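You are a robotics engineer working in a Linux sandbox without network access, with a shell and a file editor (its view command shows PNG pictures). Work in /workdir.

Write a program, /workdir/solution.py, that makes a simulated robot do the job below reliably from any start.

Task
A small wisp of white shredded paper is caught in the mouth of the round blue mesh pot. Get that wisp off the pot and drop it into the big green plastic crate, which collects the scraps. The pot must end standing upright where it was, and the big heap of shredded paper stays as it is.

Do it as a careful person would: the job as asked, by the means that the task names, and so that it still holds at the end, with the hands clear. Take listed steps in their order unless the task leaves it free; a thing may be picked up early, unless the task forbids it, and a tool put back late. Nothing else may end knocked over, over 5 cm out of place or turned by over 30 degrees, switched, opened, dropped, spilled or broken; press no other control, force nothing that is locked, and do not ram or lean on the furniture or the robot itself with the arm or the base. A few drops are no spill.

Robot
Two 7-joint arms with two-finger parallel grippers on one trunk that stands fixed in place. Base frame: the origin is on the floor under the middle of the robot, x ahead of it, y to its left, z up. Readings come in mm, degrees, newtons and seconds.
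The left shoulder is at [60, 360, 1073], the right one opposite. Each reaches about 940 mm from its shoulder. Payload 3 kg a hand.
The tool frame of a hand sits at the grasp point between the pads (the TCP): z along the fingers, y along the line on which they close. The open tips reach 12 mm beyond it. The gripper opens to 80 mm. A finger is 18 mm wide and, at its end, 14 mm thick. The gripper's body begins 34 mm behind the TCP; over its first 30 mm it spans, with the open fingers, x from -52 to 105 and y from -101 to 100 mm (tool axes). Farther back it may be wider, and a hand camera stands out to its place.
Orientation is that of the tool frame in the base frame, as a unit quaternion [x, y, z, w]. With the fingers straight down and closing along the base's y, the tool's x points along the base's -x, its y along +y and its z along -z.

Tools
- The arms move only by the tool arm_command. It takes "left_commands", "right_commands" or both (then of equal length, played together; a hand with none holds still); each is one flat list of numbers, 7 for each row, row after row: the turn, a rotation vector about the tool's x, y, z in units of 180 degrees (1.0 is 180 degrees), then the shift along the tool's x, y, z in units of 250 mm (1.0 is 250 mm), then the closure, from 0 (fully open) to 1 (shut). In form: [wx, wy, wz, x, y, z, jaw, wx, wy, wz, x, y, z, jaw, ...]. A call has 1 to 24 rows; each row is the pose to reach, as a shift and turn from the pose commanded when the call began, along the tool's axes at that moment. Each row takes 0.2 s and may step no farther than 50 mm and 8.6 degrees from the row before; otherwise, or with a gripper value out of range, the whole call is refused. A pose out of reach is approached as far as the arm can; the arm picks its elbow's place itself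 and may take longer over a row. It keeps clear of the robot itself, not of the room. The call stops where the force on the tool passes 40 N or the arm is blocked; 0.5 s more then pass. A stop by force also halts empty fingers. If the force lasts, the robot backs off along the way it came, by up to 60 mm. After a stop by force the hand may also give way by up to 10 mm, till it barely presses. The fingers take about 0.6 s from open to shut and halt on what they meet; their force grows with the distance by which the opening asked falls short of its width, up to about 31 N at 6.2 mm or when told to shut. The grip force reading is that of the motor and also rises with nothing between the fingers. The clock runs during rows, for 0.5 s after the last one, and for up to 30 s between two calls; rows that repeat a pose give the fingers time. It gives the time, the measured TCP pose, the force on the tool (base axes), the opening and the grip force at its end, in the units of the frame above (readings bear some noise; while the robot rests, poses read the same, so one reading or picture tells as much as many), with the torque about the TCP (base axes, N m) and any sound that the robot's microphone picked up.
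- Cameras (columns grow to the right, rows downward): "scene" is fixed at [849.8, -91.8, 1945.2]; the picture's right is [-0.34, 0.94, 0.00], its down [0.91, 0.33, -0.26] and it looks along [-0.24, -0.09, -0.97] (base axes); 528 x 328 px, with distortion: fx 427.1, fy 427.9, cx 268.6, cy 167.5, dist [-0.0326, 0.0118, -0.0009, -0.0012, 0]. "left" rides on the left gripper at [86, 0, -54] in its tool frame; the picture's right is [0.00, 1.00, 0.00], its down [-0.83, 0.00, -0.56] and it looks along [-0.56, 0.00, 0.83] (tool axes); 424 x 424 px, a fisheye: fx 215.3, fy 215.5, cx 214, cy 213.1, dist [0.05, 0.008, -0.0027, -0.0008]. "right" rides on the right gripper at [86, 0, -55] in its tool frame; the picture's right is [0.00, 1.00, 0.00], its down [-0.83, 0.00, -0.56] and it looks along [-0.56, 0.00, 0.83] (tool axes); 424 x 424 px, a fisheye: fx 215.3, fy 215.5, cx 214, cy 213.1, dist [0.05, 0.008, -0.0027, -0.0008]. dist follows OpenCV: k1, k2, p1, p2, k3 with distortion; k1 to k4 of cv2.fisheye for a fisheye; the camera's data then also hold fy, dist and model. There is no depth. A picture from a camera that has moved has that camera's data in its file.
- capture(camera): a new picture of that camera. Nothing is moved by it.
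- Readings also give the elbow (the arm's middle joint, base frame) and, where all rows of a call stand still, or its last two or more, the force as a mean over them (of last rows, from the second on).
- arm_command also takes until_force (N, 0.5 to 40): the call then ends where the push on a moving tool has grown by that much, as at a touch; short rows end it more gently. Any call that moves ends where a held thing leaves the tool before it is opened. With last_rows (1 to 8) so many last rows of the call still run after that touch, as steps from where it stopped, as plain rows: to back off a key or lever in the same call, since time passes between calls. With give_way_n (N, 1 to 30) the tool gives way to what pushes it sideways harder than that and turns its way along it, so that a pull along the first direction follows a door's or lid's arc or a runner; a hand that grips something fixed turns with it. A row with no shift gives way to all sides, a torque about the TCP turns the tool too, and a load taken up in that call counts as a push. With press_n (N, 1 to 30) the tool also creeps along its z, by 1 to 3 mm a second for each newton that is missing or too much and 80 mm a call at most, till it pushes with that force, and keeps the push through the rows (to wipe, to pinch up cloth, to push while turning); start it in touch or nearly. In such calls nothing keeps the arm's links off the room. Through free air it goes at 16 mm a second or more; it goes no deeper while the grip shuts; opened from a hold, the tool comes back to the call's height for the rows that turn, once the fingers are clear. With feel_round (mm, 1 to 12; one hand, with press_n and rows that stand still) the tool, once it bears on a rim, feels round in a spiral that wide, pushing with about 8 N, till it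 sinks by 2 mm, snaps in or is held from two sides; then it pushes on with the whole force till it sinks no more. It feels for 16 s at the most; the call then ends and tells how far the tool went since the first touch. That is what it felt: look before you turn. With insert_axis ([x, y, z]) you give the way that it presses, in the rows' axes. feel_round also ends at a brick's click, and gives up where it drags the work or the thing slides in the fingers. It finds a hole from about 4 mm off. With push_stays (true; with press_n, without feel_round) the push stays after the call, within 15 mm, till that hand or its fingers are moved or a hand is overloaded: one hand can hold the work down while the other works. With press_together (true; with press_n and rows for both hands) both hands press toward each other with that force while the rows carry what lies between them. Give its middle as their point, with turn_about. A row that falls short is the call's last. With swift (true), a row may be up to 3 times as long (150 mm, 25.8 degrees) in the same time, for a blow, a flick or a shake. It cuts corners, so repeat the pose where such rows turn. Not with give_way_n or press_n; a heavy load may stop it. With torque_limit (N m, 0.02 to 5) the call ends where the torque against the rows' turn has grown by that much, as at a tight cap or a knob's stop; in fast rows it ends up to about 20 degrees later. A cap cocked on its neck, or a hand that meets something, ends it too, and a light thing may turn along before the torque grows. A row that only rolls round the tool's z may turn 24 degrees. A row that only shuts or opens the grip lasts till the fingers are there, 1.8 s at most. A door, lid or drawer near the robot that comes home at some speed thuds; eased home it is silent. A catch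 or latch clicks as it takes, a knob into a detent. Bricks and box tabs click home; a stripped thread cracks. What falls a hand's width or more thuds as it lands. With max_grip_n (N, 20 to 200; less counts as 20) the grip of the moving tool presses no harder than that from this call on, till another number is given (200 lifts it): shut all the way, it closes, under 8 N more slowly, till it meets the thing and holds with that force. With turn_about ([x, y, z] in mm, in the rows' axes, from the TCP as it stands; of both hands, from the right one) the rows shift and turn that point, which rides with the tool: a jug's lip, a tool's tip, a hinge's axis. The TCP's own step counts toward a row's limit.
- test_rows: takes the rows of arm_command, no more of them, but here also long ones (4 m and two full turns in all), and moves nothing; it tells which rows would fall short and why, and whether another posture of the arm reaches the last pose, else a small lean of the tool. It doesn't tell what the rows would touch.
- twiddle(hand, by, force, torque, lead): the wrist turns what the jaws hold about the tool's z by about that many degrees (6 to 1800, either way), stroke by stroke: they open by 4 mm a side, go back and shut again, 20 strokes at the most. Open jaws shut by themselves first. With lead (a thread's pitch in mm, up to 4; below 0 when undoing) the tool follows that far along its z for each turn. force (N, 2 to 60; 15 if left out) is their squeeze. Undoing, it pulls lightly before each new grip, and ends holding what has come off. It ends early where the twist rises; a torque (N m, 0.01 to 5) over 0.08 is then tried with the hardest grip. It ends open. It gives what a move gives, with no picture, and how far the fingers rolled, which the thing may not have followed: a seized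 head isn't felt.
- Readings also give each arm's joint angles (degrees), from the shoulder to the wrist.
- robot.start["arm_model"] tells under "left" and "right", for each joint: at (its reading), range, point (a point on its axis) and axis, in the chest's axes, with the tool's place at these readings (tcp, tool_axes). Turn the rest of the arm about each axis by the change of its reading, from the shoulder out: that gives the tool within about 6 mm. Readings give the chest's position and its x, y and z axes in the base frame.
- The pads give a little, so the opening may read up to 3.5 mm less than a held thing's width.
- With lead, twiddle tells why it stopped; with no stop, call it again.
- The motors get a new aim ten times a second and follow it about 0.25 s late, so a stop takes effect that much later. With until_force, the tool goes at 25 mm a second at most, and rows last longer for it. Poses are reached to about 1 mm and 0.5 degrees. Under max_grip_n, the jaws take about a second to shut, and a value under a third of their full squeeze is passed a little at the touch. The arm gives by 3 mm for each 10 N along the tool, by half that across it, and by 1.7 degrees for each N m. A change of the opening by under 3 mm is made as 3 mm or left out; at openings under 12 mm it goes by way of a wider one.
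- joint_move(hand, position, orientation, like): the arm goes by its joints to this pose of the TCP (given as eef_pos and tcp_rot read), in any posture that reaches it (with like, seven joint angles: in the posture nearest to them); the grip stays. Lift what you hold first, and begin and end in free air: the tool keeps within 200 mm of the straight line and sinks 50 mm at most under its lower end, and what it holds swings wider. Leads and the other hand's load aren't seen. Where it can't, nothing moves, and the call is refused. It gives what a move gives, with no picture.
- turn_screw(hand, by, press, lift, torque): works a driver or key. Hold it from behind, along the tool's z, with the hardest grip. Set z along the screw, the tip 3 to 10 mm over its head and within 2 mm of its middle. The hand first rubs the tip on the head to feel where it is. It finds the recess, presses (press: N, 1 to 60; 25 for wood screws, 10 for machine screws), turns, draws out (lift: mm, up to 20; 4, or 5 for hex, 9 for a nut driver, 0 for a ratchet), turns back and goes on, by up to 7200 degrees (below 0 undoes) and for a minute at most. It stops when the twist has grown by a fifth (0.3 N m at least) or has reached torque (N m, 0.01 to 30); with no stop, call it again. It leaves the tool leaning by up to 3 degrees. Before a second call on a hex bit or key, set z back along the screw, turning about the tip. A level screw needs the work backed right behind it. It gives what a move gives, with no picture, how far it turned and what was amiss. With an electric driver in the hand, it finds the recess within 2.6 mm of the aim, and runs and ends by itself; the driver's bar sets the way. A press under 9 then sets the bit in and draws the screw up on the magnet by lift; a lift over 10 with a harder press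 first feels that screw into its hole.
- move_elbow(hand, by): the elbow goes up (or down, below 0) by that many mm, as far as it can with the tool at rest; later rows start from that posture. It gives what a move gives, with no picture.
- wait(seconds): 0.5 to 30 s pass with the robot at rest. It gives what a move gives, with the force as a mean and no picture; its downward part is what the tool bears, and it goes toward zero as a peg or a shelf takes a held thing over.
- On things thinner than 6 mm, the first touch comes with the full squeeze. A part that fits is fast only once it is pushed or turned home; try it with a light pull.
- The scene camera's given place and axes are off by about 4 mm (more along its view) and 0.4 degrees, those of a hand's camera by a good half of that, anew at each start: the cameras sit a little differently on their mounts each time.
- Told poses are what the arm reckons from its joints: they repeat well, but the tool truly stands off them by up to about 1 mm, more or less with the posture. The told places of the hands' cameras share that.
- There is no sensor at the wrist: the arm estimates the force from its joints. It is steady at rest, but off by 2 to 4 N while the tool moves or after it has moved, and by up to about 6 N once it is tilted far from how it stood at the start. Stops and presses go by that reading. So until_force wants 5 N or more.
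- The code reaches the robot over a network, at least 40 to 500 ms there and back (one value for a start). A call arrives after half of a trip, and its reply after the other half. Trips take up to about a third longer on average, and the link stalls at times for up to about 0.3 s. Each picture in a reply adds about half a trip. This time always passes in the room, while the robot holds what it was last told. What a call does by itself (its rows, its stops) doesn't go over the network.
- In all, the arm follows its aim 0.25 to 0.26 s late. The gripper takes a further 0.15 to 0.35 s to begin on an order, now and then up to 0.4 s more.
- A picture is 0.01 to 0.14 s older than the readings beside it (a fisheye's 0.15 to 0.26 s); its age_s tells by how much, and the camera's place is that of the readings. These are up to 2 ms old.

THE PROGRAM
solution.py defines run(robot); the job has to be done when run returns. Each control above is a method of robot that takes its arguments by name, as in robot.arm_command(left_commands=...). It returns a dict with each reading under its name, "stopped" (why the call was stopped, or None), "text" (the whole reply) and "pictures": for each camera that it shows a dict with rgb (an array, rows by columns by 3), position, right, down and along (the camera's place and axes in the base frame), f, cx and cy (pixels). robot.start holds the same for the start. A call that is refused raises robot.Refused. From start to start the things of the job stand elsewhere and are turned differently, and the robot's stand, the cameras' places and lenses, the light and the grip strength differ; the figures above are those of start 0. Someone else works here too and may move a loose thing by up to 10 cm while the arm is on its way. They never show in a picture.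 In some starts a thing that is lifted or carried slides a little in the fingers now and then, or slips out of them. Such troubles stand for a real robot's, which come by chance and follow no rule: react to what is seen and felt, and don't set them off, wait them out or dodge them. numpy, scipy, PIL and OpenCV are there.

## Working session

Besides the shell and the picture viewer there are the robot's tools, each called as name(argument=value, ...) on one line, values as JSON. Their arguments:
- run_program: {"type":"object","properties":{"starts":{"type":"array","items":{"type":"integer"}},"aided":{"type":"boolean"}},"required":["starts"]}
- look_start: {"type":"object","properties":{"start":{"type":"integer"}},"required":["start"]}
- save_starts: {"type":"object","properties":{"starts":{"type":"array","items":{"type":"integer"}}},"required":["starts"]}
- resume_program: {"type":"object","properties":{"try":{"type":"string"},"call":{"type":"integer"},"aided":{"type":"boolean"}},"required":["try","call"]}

Start 0 reads:
time: 0.0
left_eef_pos: [604.6, 196.9, 1238.6]
left_tcp_rot: [0.0, 1.0, 0.0, 0.0]
left_contact_force: [0.0, 0.0, 0.0]
left_ft_torque: [0.0, 0.0, 0.0]
left_gripper_width: 80.1
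left_finger_force: 0.0
left_joint angles: [11.6, 1.8, 5.2, 91.7, -0.2, 86.5, 16.8]
left_elbow: [149.0, 334.1, 1385.8]
right_eef_pos: [481.6, -291.9, 1204.0]
right_tcp_rot: [0.0, 1.0, 0.0, 0.002]
right_contact_force: [0.0, 0.0, 0.0]
right_ft_torque: [0.0, 0.0, 0.0]
right_gripper_width: 80.1
right_finger_force: 0.0
right_joint angles: [3.7, -24.2, 4.5, 124.0, 1.8, 80.0, 7.5]
right_elbow: [5.0, -357.0, 1394.9]
chest position: [-0.0, -0.0, 1073.0]
chest axes: [[1.0, 0.0, 0.0], [0.0, 1.0, 0.0], [0.0, 0.0, 1.0]]
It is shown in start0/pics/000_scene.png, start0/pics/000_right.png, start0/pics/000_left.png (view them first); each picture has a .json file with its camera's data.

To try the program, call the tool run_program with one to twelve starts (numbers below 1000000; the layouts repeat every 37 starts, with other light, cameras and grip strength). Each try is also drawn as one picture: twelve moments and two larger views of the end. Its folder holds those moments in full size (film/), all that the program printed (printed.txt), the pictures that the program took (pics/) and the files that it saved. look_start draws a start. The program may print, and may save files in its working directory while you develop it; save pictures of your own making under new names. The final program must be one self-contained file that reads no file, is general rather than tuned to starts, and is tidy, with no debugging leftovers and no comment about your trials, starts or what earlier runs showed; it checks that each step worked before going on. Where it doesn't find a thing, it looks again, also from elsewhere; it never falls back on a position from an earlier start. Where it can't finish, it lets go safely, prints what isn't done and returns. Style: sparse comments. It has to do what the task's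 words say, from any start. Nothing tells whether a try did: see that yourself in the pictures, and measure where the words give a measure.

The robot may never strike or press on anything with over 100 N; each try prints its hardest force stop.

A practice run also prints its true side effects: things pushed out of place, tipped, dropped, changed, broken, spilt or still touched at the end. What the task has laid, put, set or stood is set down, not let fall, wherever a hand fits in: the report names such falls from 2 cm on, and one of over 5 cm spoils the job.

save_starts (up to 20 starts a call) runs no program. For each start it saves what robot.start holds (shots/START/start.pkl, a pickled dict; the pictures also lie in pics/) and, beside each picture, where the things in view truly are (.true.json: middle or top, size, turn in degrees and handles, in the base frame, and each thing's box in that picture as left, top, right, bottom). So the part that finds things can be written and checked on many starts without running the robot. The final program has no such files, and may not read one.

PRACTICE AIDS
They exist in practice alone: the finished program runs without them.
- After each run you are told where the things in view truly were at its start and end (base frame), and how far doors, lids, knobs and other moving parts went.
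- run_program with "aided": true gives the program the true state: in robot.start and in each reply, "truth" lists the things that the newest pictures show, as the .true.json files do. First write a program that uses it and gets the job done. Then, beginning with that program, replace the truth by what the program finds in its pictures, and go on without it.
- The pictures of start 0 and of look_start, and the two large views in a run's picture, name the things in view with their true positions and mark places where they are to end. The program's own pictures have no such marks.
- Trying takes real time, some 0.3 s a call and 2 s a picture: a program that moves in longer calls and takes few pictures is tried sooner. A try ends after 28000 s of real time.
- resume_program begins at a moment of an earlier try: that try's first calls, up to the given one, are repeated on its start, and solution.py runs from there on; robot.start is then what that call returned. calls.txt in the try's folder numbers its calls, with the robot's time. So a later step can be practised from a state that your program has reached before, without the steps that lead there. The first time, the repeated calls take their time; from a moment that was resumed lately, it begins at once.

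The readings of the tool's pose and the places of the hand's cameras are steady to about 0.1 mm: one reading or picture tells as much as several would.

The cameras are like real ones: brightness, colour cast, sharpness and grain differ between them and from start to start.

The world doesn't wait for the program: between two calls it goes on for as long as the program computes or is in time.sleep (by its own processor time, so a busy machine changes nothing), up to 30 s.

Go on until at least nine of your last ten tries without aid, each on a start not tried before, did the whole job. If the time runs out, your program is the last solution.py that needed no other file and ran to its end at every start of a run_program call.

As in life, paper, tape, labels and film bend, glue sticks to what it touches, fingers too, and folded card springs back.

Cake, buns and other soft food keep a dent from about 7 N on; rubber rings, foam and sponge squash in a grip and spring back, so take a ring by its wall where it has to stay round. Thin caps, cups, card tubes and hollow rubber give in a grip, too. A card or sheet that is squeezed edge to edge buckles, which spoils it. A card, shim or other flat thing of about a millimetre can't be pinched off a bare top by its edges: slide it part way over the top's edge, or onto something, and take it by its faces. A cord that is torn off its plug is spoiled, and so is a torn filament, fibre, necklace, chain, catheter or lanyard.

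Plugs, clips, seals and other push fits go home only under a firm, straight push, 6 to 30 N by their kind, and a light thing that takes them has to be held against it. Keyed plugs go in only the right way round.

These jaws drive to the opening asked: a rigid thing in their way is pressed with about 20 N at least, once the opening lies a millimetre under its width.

```bash
cd /workdir; ls -laR . | head -50; cat start0/pics/*.json; nproc; free -g; python3 -c "import cv2, scipy, numpy; print(cv2.__version__, scipy.__version__, numpy.__version__)"
```

```text
.:
total 16
drwxr-xr-x  4 agent agent 4096 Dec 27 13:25 .
drwxr-xr-x 22 root  root  4096 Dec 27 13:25 ..
drwxr-xr-x  2 agent agent 4096 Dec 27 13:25 pics
drwxr-xr-x  3 agent agent 4096 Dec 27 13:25 start0

./pics:
total 8
drwxr-xr-x 2 agent agent 4096 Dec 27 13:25 .
drwxr-xr-x 4 agent agent 4096 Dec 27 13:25 ..

./start0:
total 12
drwxr-xr-x 3 agent agent 4096 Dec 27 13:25 .
drwxr-xr-x 4 agent agent 4096 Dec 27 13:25 ..
drwxr-xr-x 2 agent agent 4096 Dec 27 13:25 pics

./start0/pics:
total 896
drwxr-xr-x 2 agent agent   4096 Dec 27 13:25 .
drwxr-xr-x 3 agent agent   4096 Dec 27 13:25 ..
-rw-r--r-- 1 agent agent    265 Jan  1  1970 000_left.json
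-rw-r--r-- 1 agent agent 347691 Jan  1  1970 000_left.png
-rw-r--r-- 1 agent agent    268 Jan  1  1970 000_right.json
-rw-r--r-- 1 agent agent 266696 Jan  1  1970 000_right.png
-rw-r--r-- 1 agent agent    275 Jan  1  1970 000_scene.json
-rw-r--r-- 1 agent agent 275376 Jan  1  1970 000_scene.png
{"position": [519.5, 197.4, 1293.2], "right": [0.0002, 1.0, 0.0008], "down": [0.827, -0.0007, 0.5623], "along": [0.5623, 0.0005, -0.827], "f": 215.3, "cx": 214.0, "cy": 213.1, "fy": 215.5, "dist": [0.05, 0.008, -0.0027, -0.0008], "model": "fisheye", "age_s": 0.218}{"position": [396.3, -291.6, 1257.3], "right": [-0.0005, 1.0, 0.0003], "down": [0.8254, 0.0002, 0.5645], "along": [0.5645, 0.0005, -0.8254], "f": 215.3, "cx": 214.0, "cy": 213.1, "fy": 215.5, "dist": [0.05, 0.008, -0.0027, -0.0008], "model": "fisheye", "age_s": 0.213}{"position": [849.8, -91.8, 1945.2], "right": [-0.3393, 0.9407, 0.0], "down": [0.909, 0.3279, -0.2575], "along": [-0.2422, -0.0874, -0.9663], "f": 427.1, "cx": 268.6, "cy": 167.5, "fy": 427.9, "dist": [-0.0326, 0.0118, -0.0009, -0.0012, 0], "model": "radial", "age_s": 0.022}2
               total        used        free      shared  buff/cache   available
Mem:               3           0           3           0           0           3
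Swap:              0           0           0
4.12.0 1.16.1 2.3.5
```

View /workdir/start0/pics/000_scene.png

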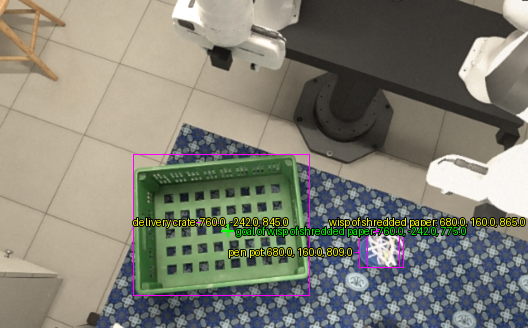

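View /workdir/start0/pics/000_right.png

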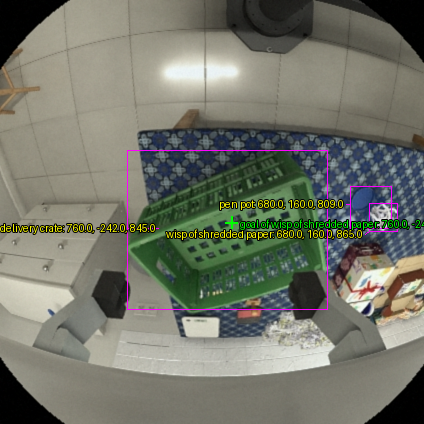

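View /workdir/start0/pics/000_left.png

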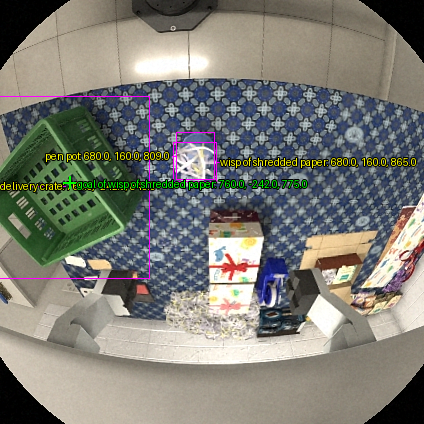

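save_starts(starts=[0,1,2,3,4,5,6,7,8,9,10,11,12,13,14,15,16,17,18,19])

```text
shots/0: start.pkl, pics/000_scene.true.json, pics/000_right.true.json, pics/000_left.true.json
shots/1: start.pkl, pics/000_scene.true.json, pics/000_right.true.json, pics/000_left.true.json
shots/2: start.pkl, pics/000_scene.true.json, pics/000_right.true.json, pics/000_left.true.json
shots/3: start.pkl, pics/000_scene.true.json, pics/000_right.true.json, pics/000_left.true.json
shots/4: start.pkl, pics/000_scene.true.json, pics/000_right.true.json, pics/000_left.true.json
shots/5: start.pkl, pics/000_scene.true.json, pics/000_right.true.json, pics/000_left.true.json
shots/6: start.pkl, pics/000_scene.true.json, pics/000_right.true.json, pics/000_left.true.json
shots/7: start.pkl, pics/000_scene.true.json, pics/000_right.true.json, pics/000_left.true.json
shots/8: start.pkl, pics/000_scene.true.json, pics/000_right.true.json, pics/000_left.true.json
shots/9: start.pkl, pics/000_scene.true.json, pics/000_right.true.json, pics/000_left.true.json
shots/10: start.pkl, pics/000_scene.true.json, pics/000_right.true.json, pics/000_left.true.json
shots/11: start.pkl, pics/000_scene.true.json, pics/000_right.true.json, pics/000_left.true.json
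shots/12: start.pkl, pics/000_scene.true.json, pics/000_right.true.json, pics/000_left.true.json
shots/13: start.pkl, pics/000_scene.true.json, pics/000_right.true.json, pics/000_left.true.json
shots/14: start.pkl, pics/000_scene.true.json, pics/000_right.true.json, pics/000_left.true.json
shots/15: start.pkl, pics/000_scene.true.json, pics/000_right.true.json, pics/000_left.true.json
shots/16: start.pkl, pics/000_scene.true.json, pics/000_right.true.json, pics/000_left.true.json
shots/17: start.pkl, pics/000_scene.true.json, pics/000_right.true.json, pics/000_left.true.json
shots/18: start.pkl, pics/000_scene.true.json, pics/000_right.true.json, pics/000_left.true.json
shots/19: start.pkl, pics/000_scene.true.json, pics/000_right.true.json, pics/000_left.true.json
```

```bash
cd /workdir; ls -R shots/0; cat shots/0/pics/*.true.json; python3 -c "
import pickle
d=pickle.load(open('shots/0/start.pkl','rb'))
for k,v in d.items():
    if k=='pictures':
        for c,p in v.items(): print(c,{a:(b if a!='rgb' else b.shape) for a,b in p.items()})
    else: print(k,v)
"; pip list 2>/dev/null
```

```text
shots/0:
pics
start.pkl

shots/0/pics:
000_left.json
000_left.png
000_left.true.json
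000_right.json
000_right.png
000_right.true.json
000_scene.json
000_scene.png
000_scene.true.json
{"time_s": 0.0, "things": [{"name": "wisp of shredded paper", "centre": [680.0, 160.0, 865.0], "size": [76.0, 67.0, 22.0], "yaw": -90.0, "tilt": 0, "foot_top_z": [854.0, 876.0], "box": [173, 142, 216, 181]}, {"name": "delivery crate", "centre": [760.0, -242.0, 845.0], "size": [400.0, 300.0, 170.0], "yaw": -65.0, "tilt": 0, "foot_top_z": [760.0, 930.0], "handles": [[676.0, -66.0, 915.0], [844.0, -418.0, 915.0]], "box": [-18, 96, 149, 278]}, {"name": "pen pot", "centre": [680.0, 160.0, 809.0], "size": [80.0, 80.0, 98.0], "yaw": -90.0, "tilt": 0, "foot_top_z": [760.0, 858.0], "box": [176, 132, 214, 179]}]}{"time_s": 0.0, "things": [{"name": "wisp of shredded paper", "centre": [680.0, 160.0, 865.0], "size": [76.0, 67.0, 22.0], "yaw": -90.0, "tilt": 0, "foot_top_z": [854.0, 876.0], "box": [369, 203, 397, 231]}, {"name": "delivery crate", "centre": [760.0, -242.0, 845.0], "size": [400.0, 300.0, 170.0], "yaw": -65.0, "tilt": 0, "foot_top_z": [760.0, 930.0], "handles": [[676.0, -66.0, 915.0], [844.0, -418.0, 915.0]], "box": [127, 150, 327, 309]}, {"name": "pen pot", "centre": [680.0, 160.0, 809.0], "size": [80.0, 80.0, 98.0], "yaw": -90.0, "tilt": 0, "foot_top_z": [760.0, 858.0], "box": [350, 186, 391, 228]}]}{"time_s": 0.0, "things": [{"name": "wisp of shredded paper", "centre": [680.0, 160.0, 865.0], "size": [76.0, 67.0, 22.0], "yaw": -90.0, "tilt": 0, "foot_top_z": [854.0, 876.0], "box": [367, 231, 403, 267]}, {"name": "delivery crate", "centre": [760.0, -242.0, 845.0], "size": [400.0, 300.0, 170.0], "yaw": -65.0, "tilt": 0, "foot_top_z": [760.0, 930.0], "handles": [[676.0, -66.0, 915.0], [844.0, -418.0, 915.0]], "box": [133, 154, 309, 295]}, {"name": "pen pot", "centre": [680.0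, 160.0, 809.0], "size": [80.0, 80.0, 98.0], "yaw": -90.0, "tilt": 0, "foot_top_z": [760.0, 858.0], "box": [359, 233, 399, 267]}]}stopped None
text time: 0.0
left_eef_pos: [604.6, 196.9, 1238.6]
left_tcp_rot: [0.0, 1.0, 0.0, 0.0]
left_contact_force: [0.0, 0.0, 0.0]
left_ft_torque: [0.0, 0.0, 0.0]
left_gripper_width: 80.1
left_finger_force: 0.0
left_joint angles: [11.6, 1.8, 5.2, 91.7, -0.2, 86.5, 16.8]
left_elbow: [149.0, 334.1, 1385.8]
right_eef_pos: [481.6, -291.9, 1204.0]
right_tcp_rot: [0.0, 1.0, 0.0, 0.002]
right_contact_force: [0.0, 0.0, 0.0]
right_ft_torque: [0.0, 0.0, 0.0]
right_gripper_width: 80.1
right_finger_force: 0.0
right_joint angles: [3.7, -24.2, 4.5, 124.0, 1.8, 80.0, 7.5]
right_elbow: [5.0, -357.0, 1394.9]
chest position: [-0.0, -0.0, 1073.0]
chest axes: [[1.0, 0.0, 0.0], [0.0, 1.0, 0.0], [0.0, 0.0, 1.0]]
time 0.0
left_eef_pos [604.6, 196.9, 1238.6]
left_tcp_rot [0.0, 1.0, 0.0, 0.0]
left_contact_force [0.0, 0.0, 0.0]
left_ft_torque [0.0, 0.0, 0.0]
left_gripper_width 80.1
left_finger_force 0.0
left_joint angles [11.6, 1.8, 5.2, 91.7, -0.2, 86.5, 16.8]
left_elbow [149.0, 334.1, 1385.8]
right_eef_pos [481.6, -291.9, 1204.0]
right_tcp_rot [0.0, 1.0, 0.0, 0.002]
right_contact_force [0.0, 0.0, 0.0]
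right_ft_torque [0.0, 0.0, 0.0]
right_gripper_width 80.1
right_finger_force 0.0
right_joint angles [3.7, -24.2, 4.5, 124.0, 1.8, 80.0, 7.5]
right_elbow [5.0, -357.0, 1394.9]
chest position [-0.0, -0.0, 1073.0]
chest axes [[1.0, 0.0, 0.0], [0.0, 1.0, 0.0], [0.0, 0.0, 1.0]]
scene {'position': array([ 849.8,  -91.8, 1945.2]), 'right': array([-0.3393,  0.9407,  0.    ]), 'down': array([ 0.909 ,  0.3279, -0.2575]), 'along': array([-0.2422, -0.0874, -0.9663]), 'f': 427.1, 'cx': 268.6, 'cy': 167.5, 'fy': 427.9, 'dist': array([-0.0326,  0.0118, -0.0009, -0.0012,  0.    ]), 'model': 'radial', 'age_s': 0.022, 'rgb': (328, 528, 3)}
right {'position': array([ 396.3, -291.6, 1257.3]), 'right': array([-5.e-04,  1.e+00,  3.e-04]), 'down': array([8.254e-01, 2.000e-04, 5.645e-01]), 'along': array([ 5.645e-01,  5.000e-04, -8.254e-01]), 'f': 215.3, 'cx': 214.0, 'cy': 213.1, 'fy': 215.5, 'dist': array([ 0.05  ,  0.008 , -0.0027, -0.0008]), 'model': 'fisheye', 'age_s': 0.213, 'rgb': (424, 424, 3)}
left {'position': array([ 519.5,  197.4, 1293.2]), 'right': array([2.e-04, 1.e+00, 8.e-04]), 'down': array([ 8.270e-01, -7.000e-04,  5.623e-01]), 'along': array([ 5.623e-01,  5.000e-04, -8.270e-01]), 'f': 215.3, 'cx': 214.0, 'cy': 213.1, 'fy': 215.5, 'dist': array([ 0.05  ,  0.008 , -0.0027, -0.0008]), 'model': 'fisheye', 'age_s': 0.218, 'rgb': (424, 424, 3)}
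arm_model {'left': {'at': [11.57, 1.78, 5.22, 91.67, -0.2, 86.52, 16.78], 'range': [[-164.0, 164.0], [-99.0, 99.0], [-164.0, 164.0], [6.0, 174.0], [-164.0, 164.0], [-33.0, 179.0], [-209.0, 119.0]], 'point': [[60.0, 360.0, 0.0], [60.0, 360.0, 0.0], [69.6, 358.0, 315.8], [148.6, 334.2, 313.3], [520.3, 222.2, 372.6], [520.3, 222.2, 372.6], [604.6, 196.8, 265.6]], 'axis': [[0.0, 0.0, -1.0], [0.2006, 0.9797, 0.0], [-0.0304, 0.0062, -0.9995], [0.2889, 0.9574, -0.0028], [-0.9556, 0.2885, 0.0601], [0.2891, 0.9573, 0.0006], [-0.0007, -0.0004, 1.0]], 'slides': [False, False, False, False, False, False, False], 'tcp': [604.7, 196.9, 165.6], 'tool_axes': [[-1.0, 0.0004, -0.0007], [0.0004, 1.0, 0.0004], [0.0007, 0.0004, -1.0]]}, 'right': {'at': [3.66, -24.25, 4.53, 124.02, 1.84, 79.96, 7.46], 'range': [[-164.0, 164.0], [-99.0, 99.0], [-164.0, 164.0], [6.0, 174.0], [-164.0, 164.0], [-33.0, 179.0], [-209.0, 119.0]], 'point': [[60.0, -360.0, 0.0], [60.0, -360.0, 0.0], [-69.5, -368.3, 288.1], [4.9, -357.0, 321.9], [393.7, -303.3, 337.6], [393.7, -303.3, 337.6], [481.3, -291.9, 230.9]], 'axis': [[0.0, 0.0, 1.0], [-0.0638, 0.998, 0.0], [-0.4098, -0.0262, 0.9118], [-0.1355, 0.9903, -0.0324], [0.977, 0.128, -0.1707], [-0.1301, 0.9915, -0.0008], [0.0038, -0.0003, -1.0]], 'slides': [False, False, False, False, False, False, False], 'tcp': [481.7, -291.9, 130.9], 'tool_axes': [[-1.0, -0.0003, -0.0038], [-0.0003, 1.0, -0.0003], [0.0038, -0.0003, -1.0]]}}
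```

save_starts(starts=[20,21,22,23,24,25,26,27,28,29,30,31,32,33,34,35,36,37,38,39])

```text
shots/20: start.pkl, pics/000_scene.true.json, pics/000_right.true.json, pics/000_left.true.json
shots/21: start.pkl, pics/000_scene.true.json, pics/000_right.true.json, pics/000_left.true.json
shots/22: start.pkl, pics/000_scene.true.json, pics/000_right.true.json, pics/000_left.true.json
shots/23: start.pkl, pics/000_scene.true.json, pics/000_right.true.json, pics/000_left.true.json
shots/24: start.pkl, pics/000_scene.true.json, pics/000_right.true.json, pics/000_left.true.json
shots/25: start.pkl, pics/000_scene.true.json, pics/000_right.true.json, pics/000_left.true.json
shots/26: start.pkl, pics/000_scene.true.json, pics/000_right.true.json, pics/000_left.true.json
shots/27: start.pkl, pics/000_scene.true.json, pics/000_right.true.json, pics/000_left.true.json
shots/28: start.pkl, pics/000_scene.true.json, pics/000_right.true.json, pics/000_left.true.json
shots/29: start.pkl, pics/000_scene.true.json, pics/000_right.true.json, pics/000_left.true.json
shots/30: start.pkl, pics/000_scene.true.json, pics/000_right.true.json, pics/000_left.true.json
shots/31: start.pkl, pics/000_scene.true.json, pics/000_right.true.json, pics/000_left.true.json
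shots/32: start.pkl, pics/000_scene.true.json, pics/000_right.true.json, pics/000_left.true.json
shots/33: start.pkl, pics/000_scene.true.json, pics/000_right.true.json, pics/000_left.true.json
shots/34: start.pkl, pics/000_scene.true.json, pics/000_right.true.json, pics/000_left.true.json
shots/35: start.pkl, pics/000_scene.true.json, pics/000_right.true.json, pics/000_left.true.json
shots/36: start.pkl, pics/000_scene.true.json, pics/000_right.true.json, pics/000_left.true.json
shots/37: start.pkl, pics/000_scene.true.json, pics/000_right.true.json, pics/000_left.true.json
shots/38: start.pkl, pics/000_scene.true.json, pics/000_right.true.json, pics/000_left.true.json
shots/39: start.pkl, pics/000_scene.true.json, pics/000_right.true.json, pics/000_left.true.json
```

```bash
cd /workdir; cat > tab.py <<'E'
import pickle,json,sys,glob,os
import numpy as np
for s in sorted(int(os.path.basename(x)) for x in glob.glob('shots/*')):
    d=pickle.load(open(f'shots/{s}/start.pkl','rb'))
    T={}
    vis={}
    for c in ['scene','left','right']:
        for t in json.load(open(f'shots/{s}/pics/000_{c}.true.json'))['things']:
            T[t['name']]=t; vis.setdefault(t['name'],[]).append(c[0])
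    print(s,'L',d['left_eef_pos'],'R',d['right_eef_pos'],'chest',d['chest position'],'cam',d['pictures']['scene']['position'],d['pictures']['scene']['f'],d['pictures']['scene']['rgb'].shape)
    for n,t in T.items(): print('    ',n,t['centre'],t['size'],t['yaw'],t['tilt'],t['foot_top_z'],vis[n])
E
python3 tab.py
```

```text
0 L [604.6, 196.9, 1238.6] R [481.6, -291.9, 1204.0] chest [-0.0, -0.0, 1073.0] cam [ 849.8  -91.8 1945.2] 427.1 (328, 528, 3)
     wisp of shredded paper [680.0, 160.0, 865.0] [76.0, 67.0, 22.0] -90.0 0 [854.0, 876.0] ['s', 'l', 'r']
     delivery crate [760.0, -242.0, 845.0] [400.0, 300.0, 170.0] -65.0 0 [760.0, 930.0] ['s', 'l', 'r']
     pen pot [680.0, 160.0, 809.0] [80.0, 80.0, 98.0] -90.0 0 [760.0, 858.0] ['s', 'l', 'r']
1 L [543.6, 144.1, 1182.7] R [483.2, -321.3, 1160.7] chest [0.0, -0.1, 1072.9] cam [ 615.3   39.5 1880.5] 393.3 (328, 528, 3)
     wisp of shredded paper [680.0, 110.0, 865.0] [76.0, 67.0, 22.0] -90.0 0 [854.0, 876.0] ['s', 'l', 'r']
     delivery crate [686.0, -270.0, 845.0] [400.0, 300.0, 170.0] 81.0 0 [760.0, 930.0] ['s', 'l', 'r']
     pen pot [680.0, 110.0, 809.0] [80.0, 80.0, 98.0] -90.0 0 [760.0, 858.0] ['s', 'l', 'r']
2 L [601.9, 257.5, 1167.5] R [431.7, -286.4, 1156.9] chest [0.0, -0.1, 1072.9] cam [ 894.7  -19.6 1955.4] 427.1 (328, 528, 3)
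     wisp of shredded paper [630.0, 160.0, 865.0] [76.0, 67.0, 22.0] -90.0 0 [854.0, 876.0] ['s', 'l', 'r']
     delivery crate [697.0, -276.0, 845.0] [400.0, 300.0, 170.0] -152.0 0 [760.0, 930.0] ['s', 'l', 'r']
     pen pot [630.0, 160.0, 809.0] [80.0, 80.0, 98.0] -90.0 0 [760.0, 858.0] ['s', 'l', 'r']
     gift with a red bow [910.0, 257.0, 859.0] [140.0, 181.0, 71.0] -89.0 0 [824.0, 895.0] ['s', 'l', 'r']
3 L [524.5, 188.7, 1172.7] R [563.8, -367.7, 1152.0] chest [-0.0, 0.1, 1073.1] cam [1065.2 -191.6 1912.9] 390.3 (328, 528, 3)
     wisp of shredded paper [730.0, 110.0, 865.0] [76.0, 67.0, 22.0] -90.0 0 [854.0, 876.0] ['s', 'l', 'r']
     delivery crate [759.0, -305.0, 845.0] [400.0, 300.0, 170.0] -50.0 0 [760.0, 930.0] ['s', 'l', 'r']
     pen pot [730.0, 110.0, 809.0] [80.0, 80.0, 98.0] -90.0 0 [760.0, 858.0] ['s', 'l', 'r']
4 L [541.3, 254.2, 1170.6] R [518.1, -179.2, 1185.4] chest [0.1, -0.1, 1073.0] cam [ 750.2   -4.9 1860.7] 330.9 (328, 528, 3)
     wisp of shredded paper [680.0, 210.0, 865.0] [76.0, 67.0, 22.0] -90.0 0 [854.0, 876.0] ['s', 'l', 'r']
     delivery crate [703.0, -45.0, 845.0] [400.0, 300.0, 170.0] 8.0 0 [760.0, 930.0] ['s', 'l', 'r']
     pen pot [680.0, 210.0, 809.0] [80.0, 80.0, 98.0] -90.0 0 [760.0, 858.0] ['s', 'l', 'r']
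5 L [569.6, 237.6, 1230.7] R [573.8, -238.8, 1244.2] chest [-0.1, 0.1, 1073.2] cam [ 558.6  -42.8 1905.5] 427.1 (328, 528, 3)
     wisp of shredded paper [680.0, 160.0, 865.0] [76.0, 67.0, 22.0] -90.0 0 [854.0, 876.0] ['s', 'l', 'r']
     delivery crate [719.0, -192.0, 845.0] [400.0, 300.0, 170.0] 94.0 0 [760.0, 930.0] ['s', 'l', 'r']
6 L [519.9, 181.8, 1172.9] R [590.0, -209.2, 1243.4] chest [0.1, 0.0, 1072.9] cam [ 572.4  115.2 1865.9] 389.6 (328, 528, 3)
     wisp of shredded paper [680.0, 160.0, 865.0] [76.0, 67.0, 22.0] -90.0 0 [854.0, 876.0] ['s', 'l', 'r']
     delivery crate [705.0, -207.0, 845.0] [400.0, 300.0, 170.0] 175.0 0 [760.0, 930.0] ['s', 'l', 'r']
     pen pot [680.0, 160.0, 809.0] [80.0, 80.0, 98.0] -90.0 0 [760.0, 858.0] ['s', 'l', 'r']
7 L [497.4, 175.8, 1248.1] R [546.8, -214.3, 1154.4] chest [0.0, 0.1, 1073.0] cam [ 596.    -5.9 1945.1] 343.3 (328, 528, 3)
     wisp of shredded paper [630.0, 210.0, 865.0] [76.0, 67.0, 22.0] -90.0 0 [854.0, 876.0] ['s', 'l', 'r']
     delivery crate [662.0, -260.0, 845.0] [400.0, 300.0, 170.0] -13.0 0 [760.0, 930.0] ['s', 'l', 'r']
8 L [575.6, 255.6, 1144.5] R [626.9, -226.8, 1230.1] chest [0.0, -0.2, 1073.0] cam [ 744.2  -19.7 1875.3] 427.1 (328, 528, 3)
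     wisp of shredded paper [680.0, 210.0, 865.0] [76.0, 67.0, 22.0] -90.0 0 [854.0, 876.0] ['s', 'l', 'r']
     delivery crate [685.0, -115.0, 845.0] [400.0, 300.0, 170.0] 85.0 0 [760.0, 930.0] ['s', 'l', 'r']
     pen pot [680.0, 210.0, 809.0] [80.0, 80.0, 98.0] -90.0 0 [760.0, 858.0] ['s', 'l', 'r']
9 L [578.5, 195.4, 1197.6] R [567.6, -311.1, 1234.2] chest [-0.1, -0.0, 1072.8] cam [ 640.5 -221.7 1947. ] 427.1 (328, 528, 3)
     wisp of shredded paper [680.0, 160.0, 865.0] [76.0, 67.0, 22.0] -90.0 0 [854.0, 876.0] ['s', 'l', 'r']
     delivery crate [734.0, -227.0, 845.0] [400.0, 300.0, 170.0] -42.0 0 [760.0, 930.0] ['s', 'l', 'r']
     pen pot [680.0, 160.0, 809.0] [80.0, 80.0, 98.0] -90.0 0 [760.0, 858.0] ['s', 'l', 'r']
10 L [548.8, 251.9, 1208.0] R [482.5, -277.0, 1237.8] chest [0.1, -0.1, 1073.1] cam [ 670.8 -175.3 1924.1] 372.4 (328, 528, 3)
     wisp of shredded paper [630.0, 160.0, 865.0] [76.0, 67.0, 22.0] -90.0 0 [854.0, 876.0] ['s', 'l', 'r']
     delivery crate [655.0, -233.0, 845.0] [400.0, 300.0, 170.0] 86.0 0 [760.0, 930.0] ['s', 'l', 'r']
     pen pot [630.0, 160.0, 809.0] [80.0, 80.0, 98.0] -90.0 0 [760.0, 858.0] ['s', 'l', 'r']
11 L [567.7, 193.6, 1183.9] R [573.8, -315.6, 1188.1] chest [-0.1, 0.1, 1072.9] cam [ 848.5   -6.7 1907.9] 427.1 (328, 528, 3)
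     wisp of shredded paper [630.0, 160.0, 865.0] [76.0, 67.0, 22.0] -90.0 0 [854.0, 876.0] ['s', 'l', 'r']
     delivery crate [684.0, -322.0, 845.0] [400.0, 300.0, 170.0] -177.0 0 [760.0, 930.0] ['s', 'l', 'r']
     pen pot [630.0, 160.0, 809.0] [80.0, 80.0, 98.0] -90.0 0 [760.0, 858.0] ['s', 'l', 'r']
12 L [561.1, 265.6, 1162.0] R [569.8, -235.5, 1230.8] chest [0.0, 0.1, 1073.1] cam [ 626.1 -125.4 1985.8] 409.5 (328, 528, 3)
     wisp of shredded paper [680.0, 160.0, 865.0] [76.0, 67.0, 22.0] -90.0 0 [854.0, 876.0] ['s', 'l', 'r']
     delivery crate [751.0, -242.0, 845.0] [400.0, 300.0, 170.0] 134.0 0 [760.0, 930.0] ['s', 'l', 'r']
     pen pot [680.0, 160.0, 809.0] [80.0, 80.0, 98.0] -90.0 0 [760.0, 858.0] ['s', 'l', 'r']
13 L [480.5, 249.4, 1195.0] R [571.5, -233.4, 1233.4] chest [0.2, 0.1, 1072.8] cam [ 915.4  237.1 1851.7] 403.1 (328, 528, 3)
     wisp of shredded paper [730.0, 160.0, 865.0] [76.0, 67.0, 22.0] -90.0 0 [854.0, 876.0] ['s', 'l', 'r']
     delivery crate [753.0, -143.0, 845.0] [400.0, 300.0, 170.0] 19.0 0 [760.0, 930.0] ['s', 'l', 'r']
14 L [499.9, 218.7, 1144.4] R [562.4, -293.5, 1185.0] chest [-0.1, -0.0, 1072.8] cam [ 830.3 -391.4 1841.9] 278.6 (328, 528, 3)
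     wisp of shredded paper [730.0, 160.0, 865.0] [76.0, 67.0, 22.0] -90.0 0 [854.0, 876.0] ['s', 'l', 'r']
     delivery crate [753.0, -133.0, 845.0] [400.0, 300.0, 170.0] -152.0 0 [760.0, 930.0] ['s', 'l', 'r']
     pen pot [730.0, 160.0, 809.0] [80.0, 80.0, 98.0] -90.0 0 [760.0, 858.0] ['s', 'l', 'r']
15 L [556.9, 133.1, 1148.3] R [499.7, -306.9, 1183.6] chest [0.0, 0.1, 1073.0] cam [1000.5   53.8 2211.9] 427.1 (328, 528, 3)
     wisp of shredded paper [680.0, 160.0, 865.0] [76.0, 67.0, 22.0] -90.0 0 [854.0, 876.0] ['s', 'l', 'r']
     delivery crate [649.0, -306.0, 845.0] [400.0, 300.0, 170.0] 79.0 0 [760.0, 930.0] ['s', 'l', 'r']
     pen pot [680.0, 160.0, 809.0] [80.0, 80.0, 98.0] -90.0 0 [760.0, 858.0] ['s', 'l', 'r']
16 L [502.7, 175.8, 1214.3] R [521.2, -336.3, 1165.9] chest [-0.0, 0.0, 1073.0] cam [1178.5 -340.7 2203.4] 391.0 (328, 528, 3)
     wisp of shredded paper [730.0, 160.0, 865.0] [76.0, 67.0, 22.0] -90.0 0 [854.0, 876.0] ['s', 'l', 'r']
     delivery crate [745.0, -325.0, 845.0] [400.0, 300.0, 170.0] 167.0 0 [760.0, 930.0] ['s', 'l', 'r']
17 L [502.8, 160.6, 1171.7] R [567.8, -351.9, 1244.6] chest [-0.0, 0.2, 1073.1] cam [ 444.1  -79.9 1925.8] 427.1 (328, 528, 3)
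     wisp of shredded paper [680.0, 160.0, 865.0] [76.0, 67.0, 22.0] -90.0 0 [854.0, 876.0] ['s', 'l', 'r']
     delivery crate [704.0, -277.0, 845.0] [400.0, 300.0, 170.0] 131.0 0 [760.0, 930.0] ['s', 'l', 'r']
     pen pot [680.0, 160.0, 809.0] [80.0, 80.0, 98.0] -90.0 0 [760.0, 858.0] ['s', 'l', 'r']
18 L [548.6, 155.8, 1161.8] R [625.3, -300.3, 1224.2] chest [-0.0, -0.0, 1073.0] cam [ 600.7 -153.5 1914. ] 427.1 (328, 528, 3)
     wisp of shredded paper [730.0, 160.0, 865.0] [76.0, 67.0, 22.0] -90.0 0 [854.0, 876.0] ['s', 'l', 'r']
     delivery crate [779.0, -201.0, 845.0] [400.0, 300.0, 170.0] 22.0 0 [760.0, 930.0] ['s', 'l', 'r']
     pen pot [730.0, 160.0, 809.0] [80.0, 80.0, 98.0] -90.0 0 [760.0, 858.0] ['s', 'l', 'r']
19 L [554.6, 246.0, 1250.0] R [614.5, -233.0, 1195.9] chest [0.0, 0.1, 1073.0] cam [ 894.2   41.9 1881. ] 427.1 (328, 528, 3)
     wisp of shredded paper [630.0, 110.0, 865.0] [76.0, 67.0, 22.0] -90.0 0 [854.0, 876.0] ['s', 'l', 'r']
     delivery crate [714.0, -189.0, 845.0] [400.0, 300.0, 170.0] 95.0 0 [760.0, 930.0] ['s', 'l', 'r']
20 L [603.9, 201.4, 1191.4] R [540.9, -191.4, 1248.9] chest [-0.0, -0.1, 1073.2] cam [ 756.8  -53.  1860.8] 427.1 (328, 528, 3)
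     wisp of shredded paper [630.0, 160.0, 865.0] [76.0, 67.0, 22.0] -90.0 0 [854.0, 876.0] ['s', 'l', 'r']
     delivery crate [633.0, -134.0, 845.0] [400.0, 300.0, 170.0] 100.0 0 [760.0, 930.0] ['s', 'l', 'r']
     pen pot [630.0, 160.0, 809.0] [80.0, 80.0, 98.0] -90.0 0 [760.0, 858.0] ['s', 'l', 'r']
21 L [496.7, 238.1, 1148.2] R [567.6, -247.0, 1204.6] chest [-0.0, 0.0, 1072.8] cam [ 963.4 -185.2 1911.8] 323.7 (328, 528, 3)
     wisp of shredded paper [680.0, 160.0, 865.0] [76.0, 67.0, 22.0] -90.0 0 [854.0, 876.0] ['s', 'l', 'r']
     delivery crate [730.0, -203.0, 845.0] [400.0, 300.0, 170.0] -123.0 0 [760.0, 930.0] ['s', 'l', 'r']
     pen pot [680.0, 160.0, 809.0] [80.0, 80.0, 98.0] -90.0 0 [760.0, 858.0] ['s', 'l', 'r']
22 L [556.4, 266.4, 1159.5] R [637.0, -193.4, 1150.7] chest [0.0, 0.1, 1072.9] cam [ 655.2   98.6 1910.6] 392.7 (328, 528, 3)
     wisp of shredded paper [680.0, 210.0, 865.0] [76.0, 67.0, 22.0] -90.0 0 [854.0, 876.0] ['s', 'l', 'r']
     delivery crate [721.0, -101.0, 845.0] [400.0, 300.0, 170.0] -29.0 0 [760.0, 930.0] ['s', 'l', 'r']
     pen pot [680.0, 210.0, 809.0] [80.0, 80.0, 98.0] -90.0 0 [760.0, 858.0] ['s', 'l', 'r']
23 L [601.3, 309.6, 1250.6] R [545.2, -283.5, 1189.0] chest [0.0, -0.1, 1073.0] cam [ 413.8  -83.  1938.9] 427.1 (328, 528, 3)
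     wisp of shredded paper [630.0, 210.0, 865.0] [76.0, 67.0, 22.0] -90.0 0 [854.0, 876.0] ['s', 'l', 'r']
     delivery crate [657.0, -208.0, 845.0] [400.0, 300.0, 170.0] -157.0 0 [760.0, 930.0] ['s', 'l', 'r']
24 L [500.9, 245.7, 1181.6] R [550.2, -236.1, 1197.5] chest [0.1, -0.1, 1072.9] cam [ 848.  -150.2 1917.2] 287.3 (328, 528, 3)
     wisp of shredded paper [680.0, 160.0, 865.0] [76.0, 67.0, 22.0] -90.0 0 [854.0, 876.0] ['s', 'l', 'r']
     delivery crate [703.0, -193.0, 845.0] [400.0, 300.0, 170.0] 22.0 0 [760.0, 930.0] ['s', 'l', 'r']
     pen pot [680.0, 160.0, 809.0] [80.0, 80.0, 98.0] -90.0 0 [760.0, 858.0] ['s', 'l', 'r']
25 L [639.8, 279.4, 1191.6] R [544.4, -222.7, 1192.1] chest [0.2, 0.0, 1072.9] cam [ 590.1  -24.3 1918.6] 359.2 (328, 528, 3)
     wisp of shredded paper [680.0, 160.0, 865.0] [76.0, 67.0, 22.0] -90.0 0 [854.0, 876.0] ['s', 'l', 'r']
     delivery crate [731.0, -110.0, 845.0] [400.0, 300.0, 170.0] -22.0 0 [760.0, 930.0] ['s', 'l', 'r']
     pen pot [680.0, 160.0, 809.0] [80.0, 80.0, 98.0] -90.0 0 [760.0, 858.0] ['s', 'l', 'r']
26 L [568.7, 226.2, 1228.7] R [472.1, -214.7, 1147.6] chest [0.2, 0.1, 1072.9] cam [ 729.4 -253.6 1960. ] 275.7 (328, 528, 3)
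     wisp of shredded paper [680.0, 160.0, 865.0] [76.0, 67.0, 22.0] -90.0 0 [854.0, 876.0] ['s', 'l', 'r']
     delivery crate [685.0, -271.0, 845.0] [400.0, 300.0, 170.0] -126.0 0 [760.0, 930.0] ['s', 'l', 'r']
     pen pot [680.0, 160.0, 809.0] [80.0, 80.0, 98.0] -90.0 0 [760.0, 858.0] ['s', 'l', 'r']
27 L [462.8, 247.4, 1230.5] R [508.0, -181.0, 1147.8] chest [0.1, -0.1, 1073.0] cam [ 856.2  205.5 1813. ] 396.6 (328, 528, 3)
     wisp of shredded paper [680.0, 210.0, 865.0] [76.0, 67.0, 22.0] -90.0 0 [854.0, 876.0] ['s', 'l', 'r']
     delivery crate [676.0, -109.0, 845.0] [400.0, 300.0, 170.0] 97.0 0 [760.0, 930.0] ['s', 'l', 'r']
28 L [559.2, 309.0, 1145.5] R [618.4, -213.4, 1167.9] chest [-0.0, 0.0, 1073.0] cam [ 409.8  132.  1885. ] 378.3 (328, 528, 3)
     wisp of shredded paper [630.0, 160.0, 865.0] [76.0, 67.0, 22.0] -90.0 0 [854.0, 876.0] ['s', 'l', 'r']
     delivery crate [643.0, -135.0, 845.0] [400.0, 300.0, 170.0] 15.0 0 [760.0, 930.0] ['s', 'l', 'r']
     pen pot [630.0, 160.0, 809.0] [80.0, 80.0, 98.0] -90.0 0 [760.0, 858.0] ['s', 'l', 'r']
29 L [549.5, 328.3, 1239.5] R [487.7, -162.7, 1175.1] chest [-0.1, -0.0, 1073.1] cam [ 847.6  126.6 1904.9] 427.1 (328, 528, 3)
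     wisp of shredded paper [680.0, 210.0, 865.0] [76.0, 67.0, 22.0] -90.0 0 [854.0, 876.0] ['s', 'l', 'r']
     delivery crate [703.0, -140.0, 845.0] [400.0, 300.0, 170.0] 11.0 0 [760.0, 930.0] ['s', 'l', 'r']
30 L [617.9, 248.1, 1159.5] R [499.0, -272.5, 1199.3] chest [0.0, -0.1, 1073.0] cam [ 612.   151.1 1918.1] 416.6 (328, 528, 3)
     wisp of shredded paper [680.0, 110.0, 865.0] [76.0, 67.0, 22.0] -90.0 0 [854.0, 876.0] ['s', 'l', 'r']
     delivery crate [739.0, -202.0, 845.0] [400.0, 300.0, 170.0] -118.0 0 [760.0, 930.0] ['s', 'l', 'r']
     pen pot [680.0, 110.0, 809.0] [80.0, 80.0, 98.0] -90.0 0 [760.0, 858.0] ['s', 'l', 'r']
31 L [513.1, 251.8, 1250.1] R [582.6, -201.2, 1156.7] chest [0.0, 0.0, 1072.8] cam [ 925.5 -227.5 1871.7] 275.0 (328, 528, 3)
     wisp of shredded paper [630.0, 210.0, 865.0] [76.0, 67.0, 22.0] -90.0 0 [854.0, 876.0] ['s', 'l', 'r']
     delivery crate [709.0, -230.0, 845.0] [400.0, 300.0, 170.0] 1.0 0 [760.0, 930.0] ['s', 'l', 'r']
32 L [531.6, 123.2, 1182.0] R [553.4, -391.8, 1150.5] chest [-0.1, -0.1, 1073.0] cam [ 576.9  -16.3 1939.4] 281.3 (328, 528, 3)
     wisp of shredded paper [630.0, 160.0, 865.0] [76.0, 67.0, 22.0] -90.0 0 [854.0, 876.0] ['s', 'l', 'r']
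     delivery crate [662.0, -326.0, 845.0] [400.0, 300.0, 170.0] 10.0 0 [760.0, 930.0] ['s', 'l', 'r']
     pen pot [630.0, 160.0, 809.0] [80.0, 80.0, 98.0] -90.0 0 [760.0, 858.0] ['s', 'l', 'r']
33 L [477.2, 238.1, 1156.7] R [481.5, -179.7, 1216.1] chest [-0.0, -0.0, 1073.2] cam [ 853.4   30.6 1863.3] 374.0 (328, 528, 3)
     wisp of shredded paper [730.0, 210.0, 865.0] [76.0, 67.0, 22.0] -90.0 0 [854.0, 876.0] ['s', 'l', 'r']
     delivery crate [762.0, -81.0, 845.0] [400.0, 300.0, 170.0] -5.0 0 [760.0, 930.0] ['s', 'l', 'r']
     pen pot [730.0, 210.0, 809.0] [80.0, 80.0, 98.0] -90.0 0 [760.0, 858.0] ['s', 'l', 'r']
34 L [486.6, 163.1, 1206.4] R [623.1, -275.3, 1145.0] chest [-0.1, -0.3, 1073.0] cam [ 555.5    5.3 1927.7] 297.3 (328, 528, 3)
     wisp of shredded paper [630.0, 210.0, 865.0] [76.0, 67.0, 22.0] -90.0 0 [854.0, 876.0] ['s', 'l', 'r']
     delivery crate [659.0, -193.0, 845.0] [400.0, 300.0, 170.0] 20.0 0 [760.0, 930.0] ['s', 'l', 'r']
     pen pot [630.0, 210.0, 809.0] [80.0, 80.0, 98.0] -90.0 0 [760.0, 858.0] ['s', 'l', 'r']
35 L [580.2, 254.1, 1220.4] R [473.6, -206.4, 1234.9] chest [-0.0, 0.1, 1073.0] cam [ 679.2 -131.9 1970.9] 425.9 (328, 528, 3)
     wisp of shredded paper [730.0, 160.0, 865.0] [76.0, 67.0, 22.0] -90.0 0 [854.0, 876.0] ['s', 'l', 'r']
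     delivery crate [766.0, -232.0, 845.0] [400.0, 300.0, 170.0] -137.0 0 [760.0, 930.0] ['s', 'l', 'r']
36 L [538.7, 339.8, 1201.4] R [470.1, -119.6, 1248.2] chest [0.0, -0.0, 1073.1] cam [ 289.9  125.2 1836.2] 427.1 (328, 528, 3)
     wisp of shredded paper [630.0, 210.0, 865.0] [76.0, 67.0, 22.0] -90.0 0 [854.0, 876.0] ['s', 'l', 'r']
     delivery crate [622.0, -94.0, 845.0] [400.0, 300.0, 170.0] -6.0 0 [760.0, 930.0] ['s', 'l', 'r']
     pen pot [630.0, 210.0, 809.0] [80.0, 80.0, 98.0] -90.0 0 [760.0, 858.0] ['s', 'l', 'r']
37 L [592.8, 202.2, 1165.6] R [616.7, -235.5, 1176.5] chest [0.1, -0.1, 1073.0] cam [ 970.    19.9 1904.8] 427.1 (328, 528, 3)
     wisp of shredded paper [680.0, 160.0, 865.0] [76.0, 67.0, 22.0] -90.0 0 [854.0, 876.0] ['s', 'l', 'r']
     delivery crate [760.0, -242.0, 845.0] [400.0, 300.0, 170.0] -65.0 0 [760.0, 930.0] ['s', 'l', 'r']
     pen pot [680.0, 160.0, 809.0] [80.0, 80.0, 98.0] -90.0 0 [760.0, 858.0] ['s', 'l', 'r']
38 L [553.5, 213.7, 1178.6] R [496.7, -239.4, 1233.2] chest [0.1, 0.0, 1072.9] cam [ 614.5   10.8 1920.7] 390.8 (328, 528, 3)
     wisp of shredded paper [680.0, 110.0, 865.0] [76.0, 67.0, 22.0] -90.0 0 [854.0, 876.0] ['s', 'l', 'r']
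     delivery crate [686.0, -270.0, 845.0] [400.0, 300.0, 170.0] 81.0 0 [760.0, 930.0] ['s', 'l', 'r']
     pen pot [680.0, 110.0, 809.0] [80.0, 80.0, 98.0] -90.0 0 [760.0, 858.0] ['s', 'l', 'r']
39 L [582.0, 180.2, 1195.9] R [564.4, -332.0, 1153.3] chest [-0.1, 0.0, 1073.3] cam [ 819.1   41.8 1933.4] 427.1 (328, 528, 3)
     wisp of shredded paper [630.0, 160.0, 865.0] [76.0, 67.0, 22.0] -90.0 0 [854.0, 876.0] ['s', 'l', 'r']
     delivery crate [697.0, -276.0, 845.0] [400.0, 300.0, 170.0] -152.0 0 [760.0, 930.0] ['s', 'l', 'r']
     pen pot [630.0, 160.0, 809.0] [80.0, 80.0, 98.0] -90.0 0 [760.0, 858.0] ['s', 'l', 'r']
```

```bash
cd /workdir; mkdir -p v; cat > mont.py <<'E'
import pickle,sys,cv2,numpy as np
def load(s): return pickle.load(open(f'shots/{s}/start.pkl','rb'))
def grid(ims,n):
    while len(ims)%n: ims.append(np.zeros_like(ims[0]))
    return np.vstack([np.hstack(ims[i:i+n]) for i in range(0,len(ims),n)])
if __name__=='__main__':
  for c,n in (('scene',3),('left',4),('right',4)):
    for a in range(0,36,12):
        ims=[]
        for s in range(a,a+12):
            im=load(s)['pictures'][c]['rgb'][...,::-1].copy()
            cv2.putText(im,str(s),(5,20),0,0.7,(0,0,255),2)
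            ims.append(im)
        cv2.imwrite(f'v/{c}_{a}.png',grid(ims,n))
E
python3 mont.py
```

```text
(no output)
```

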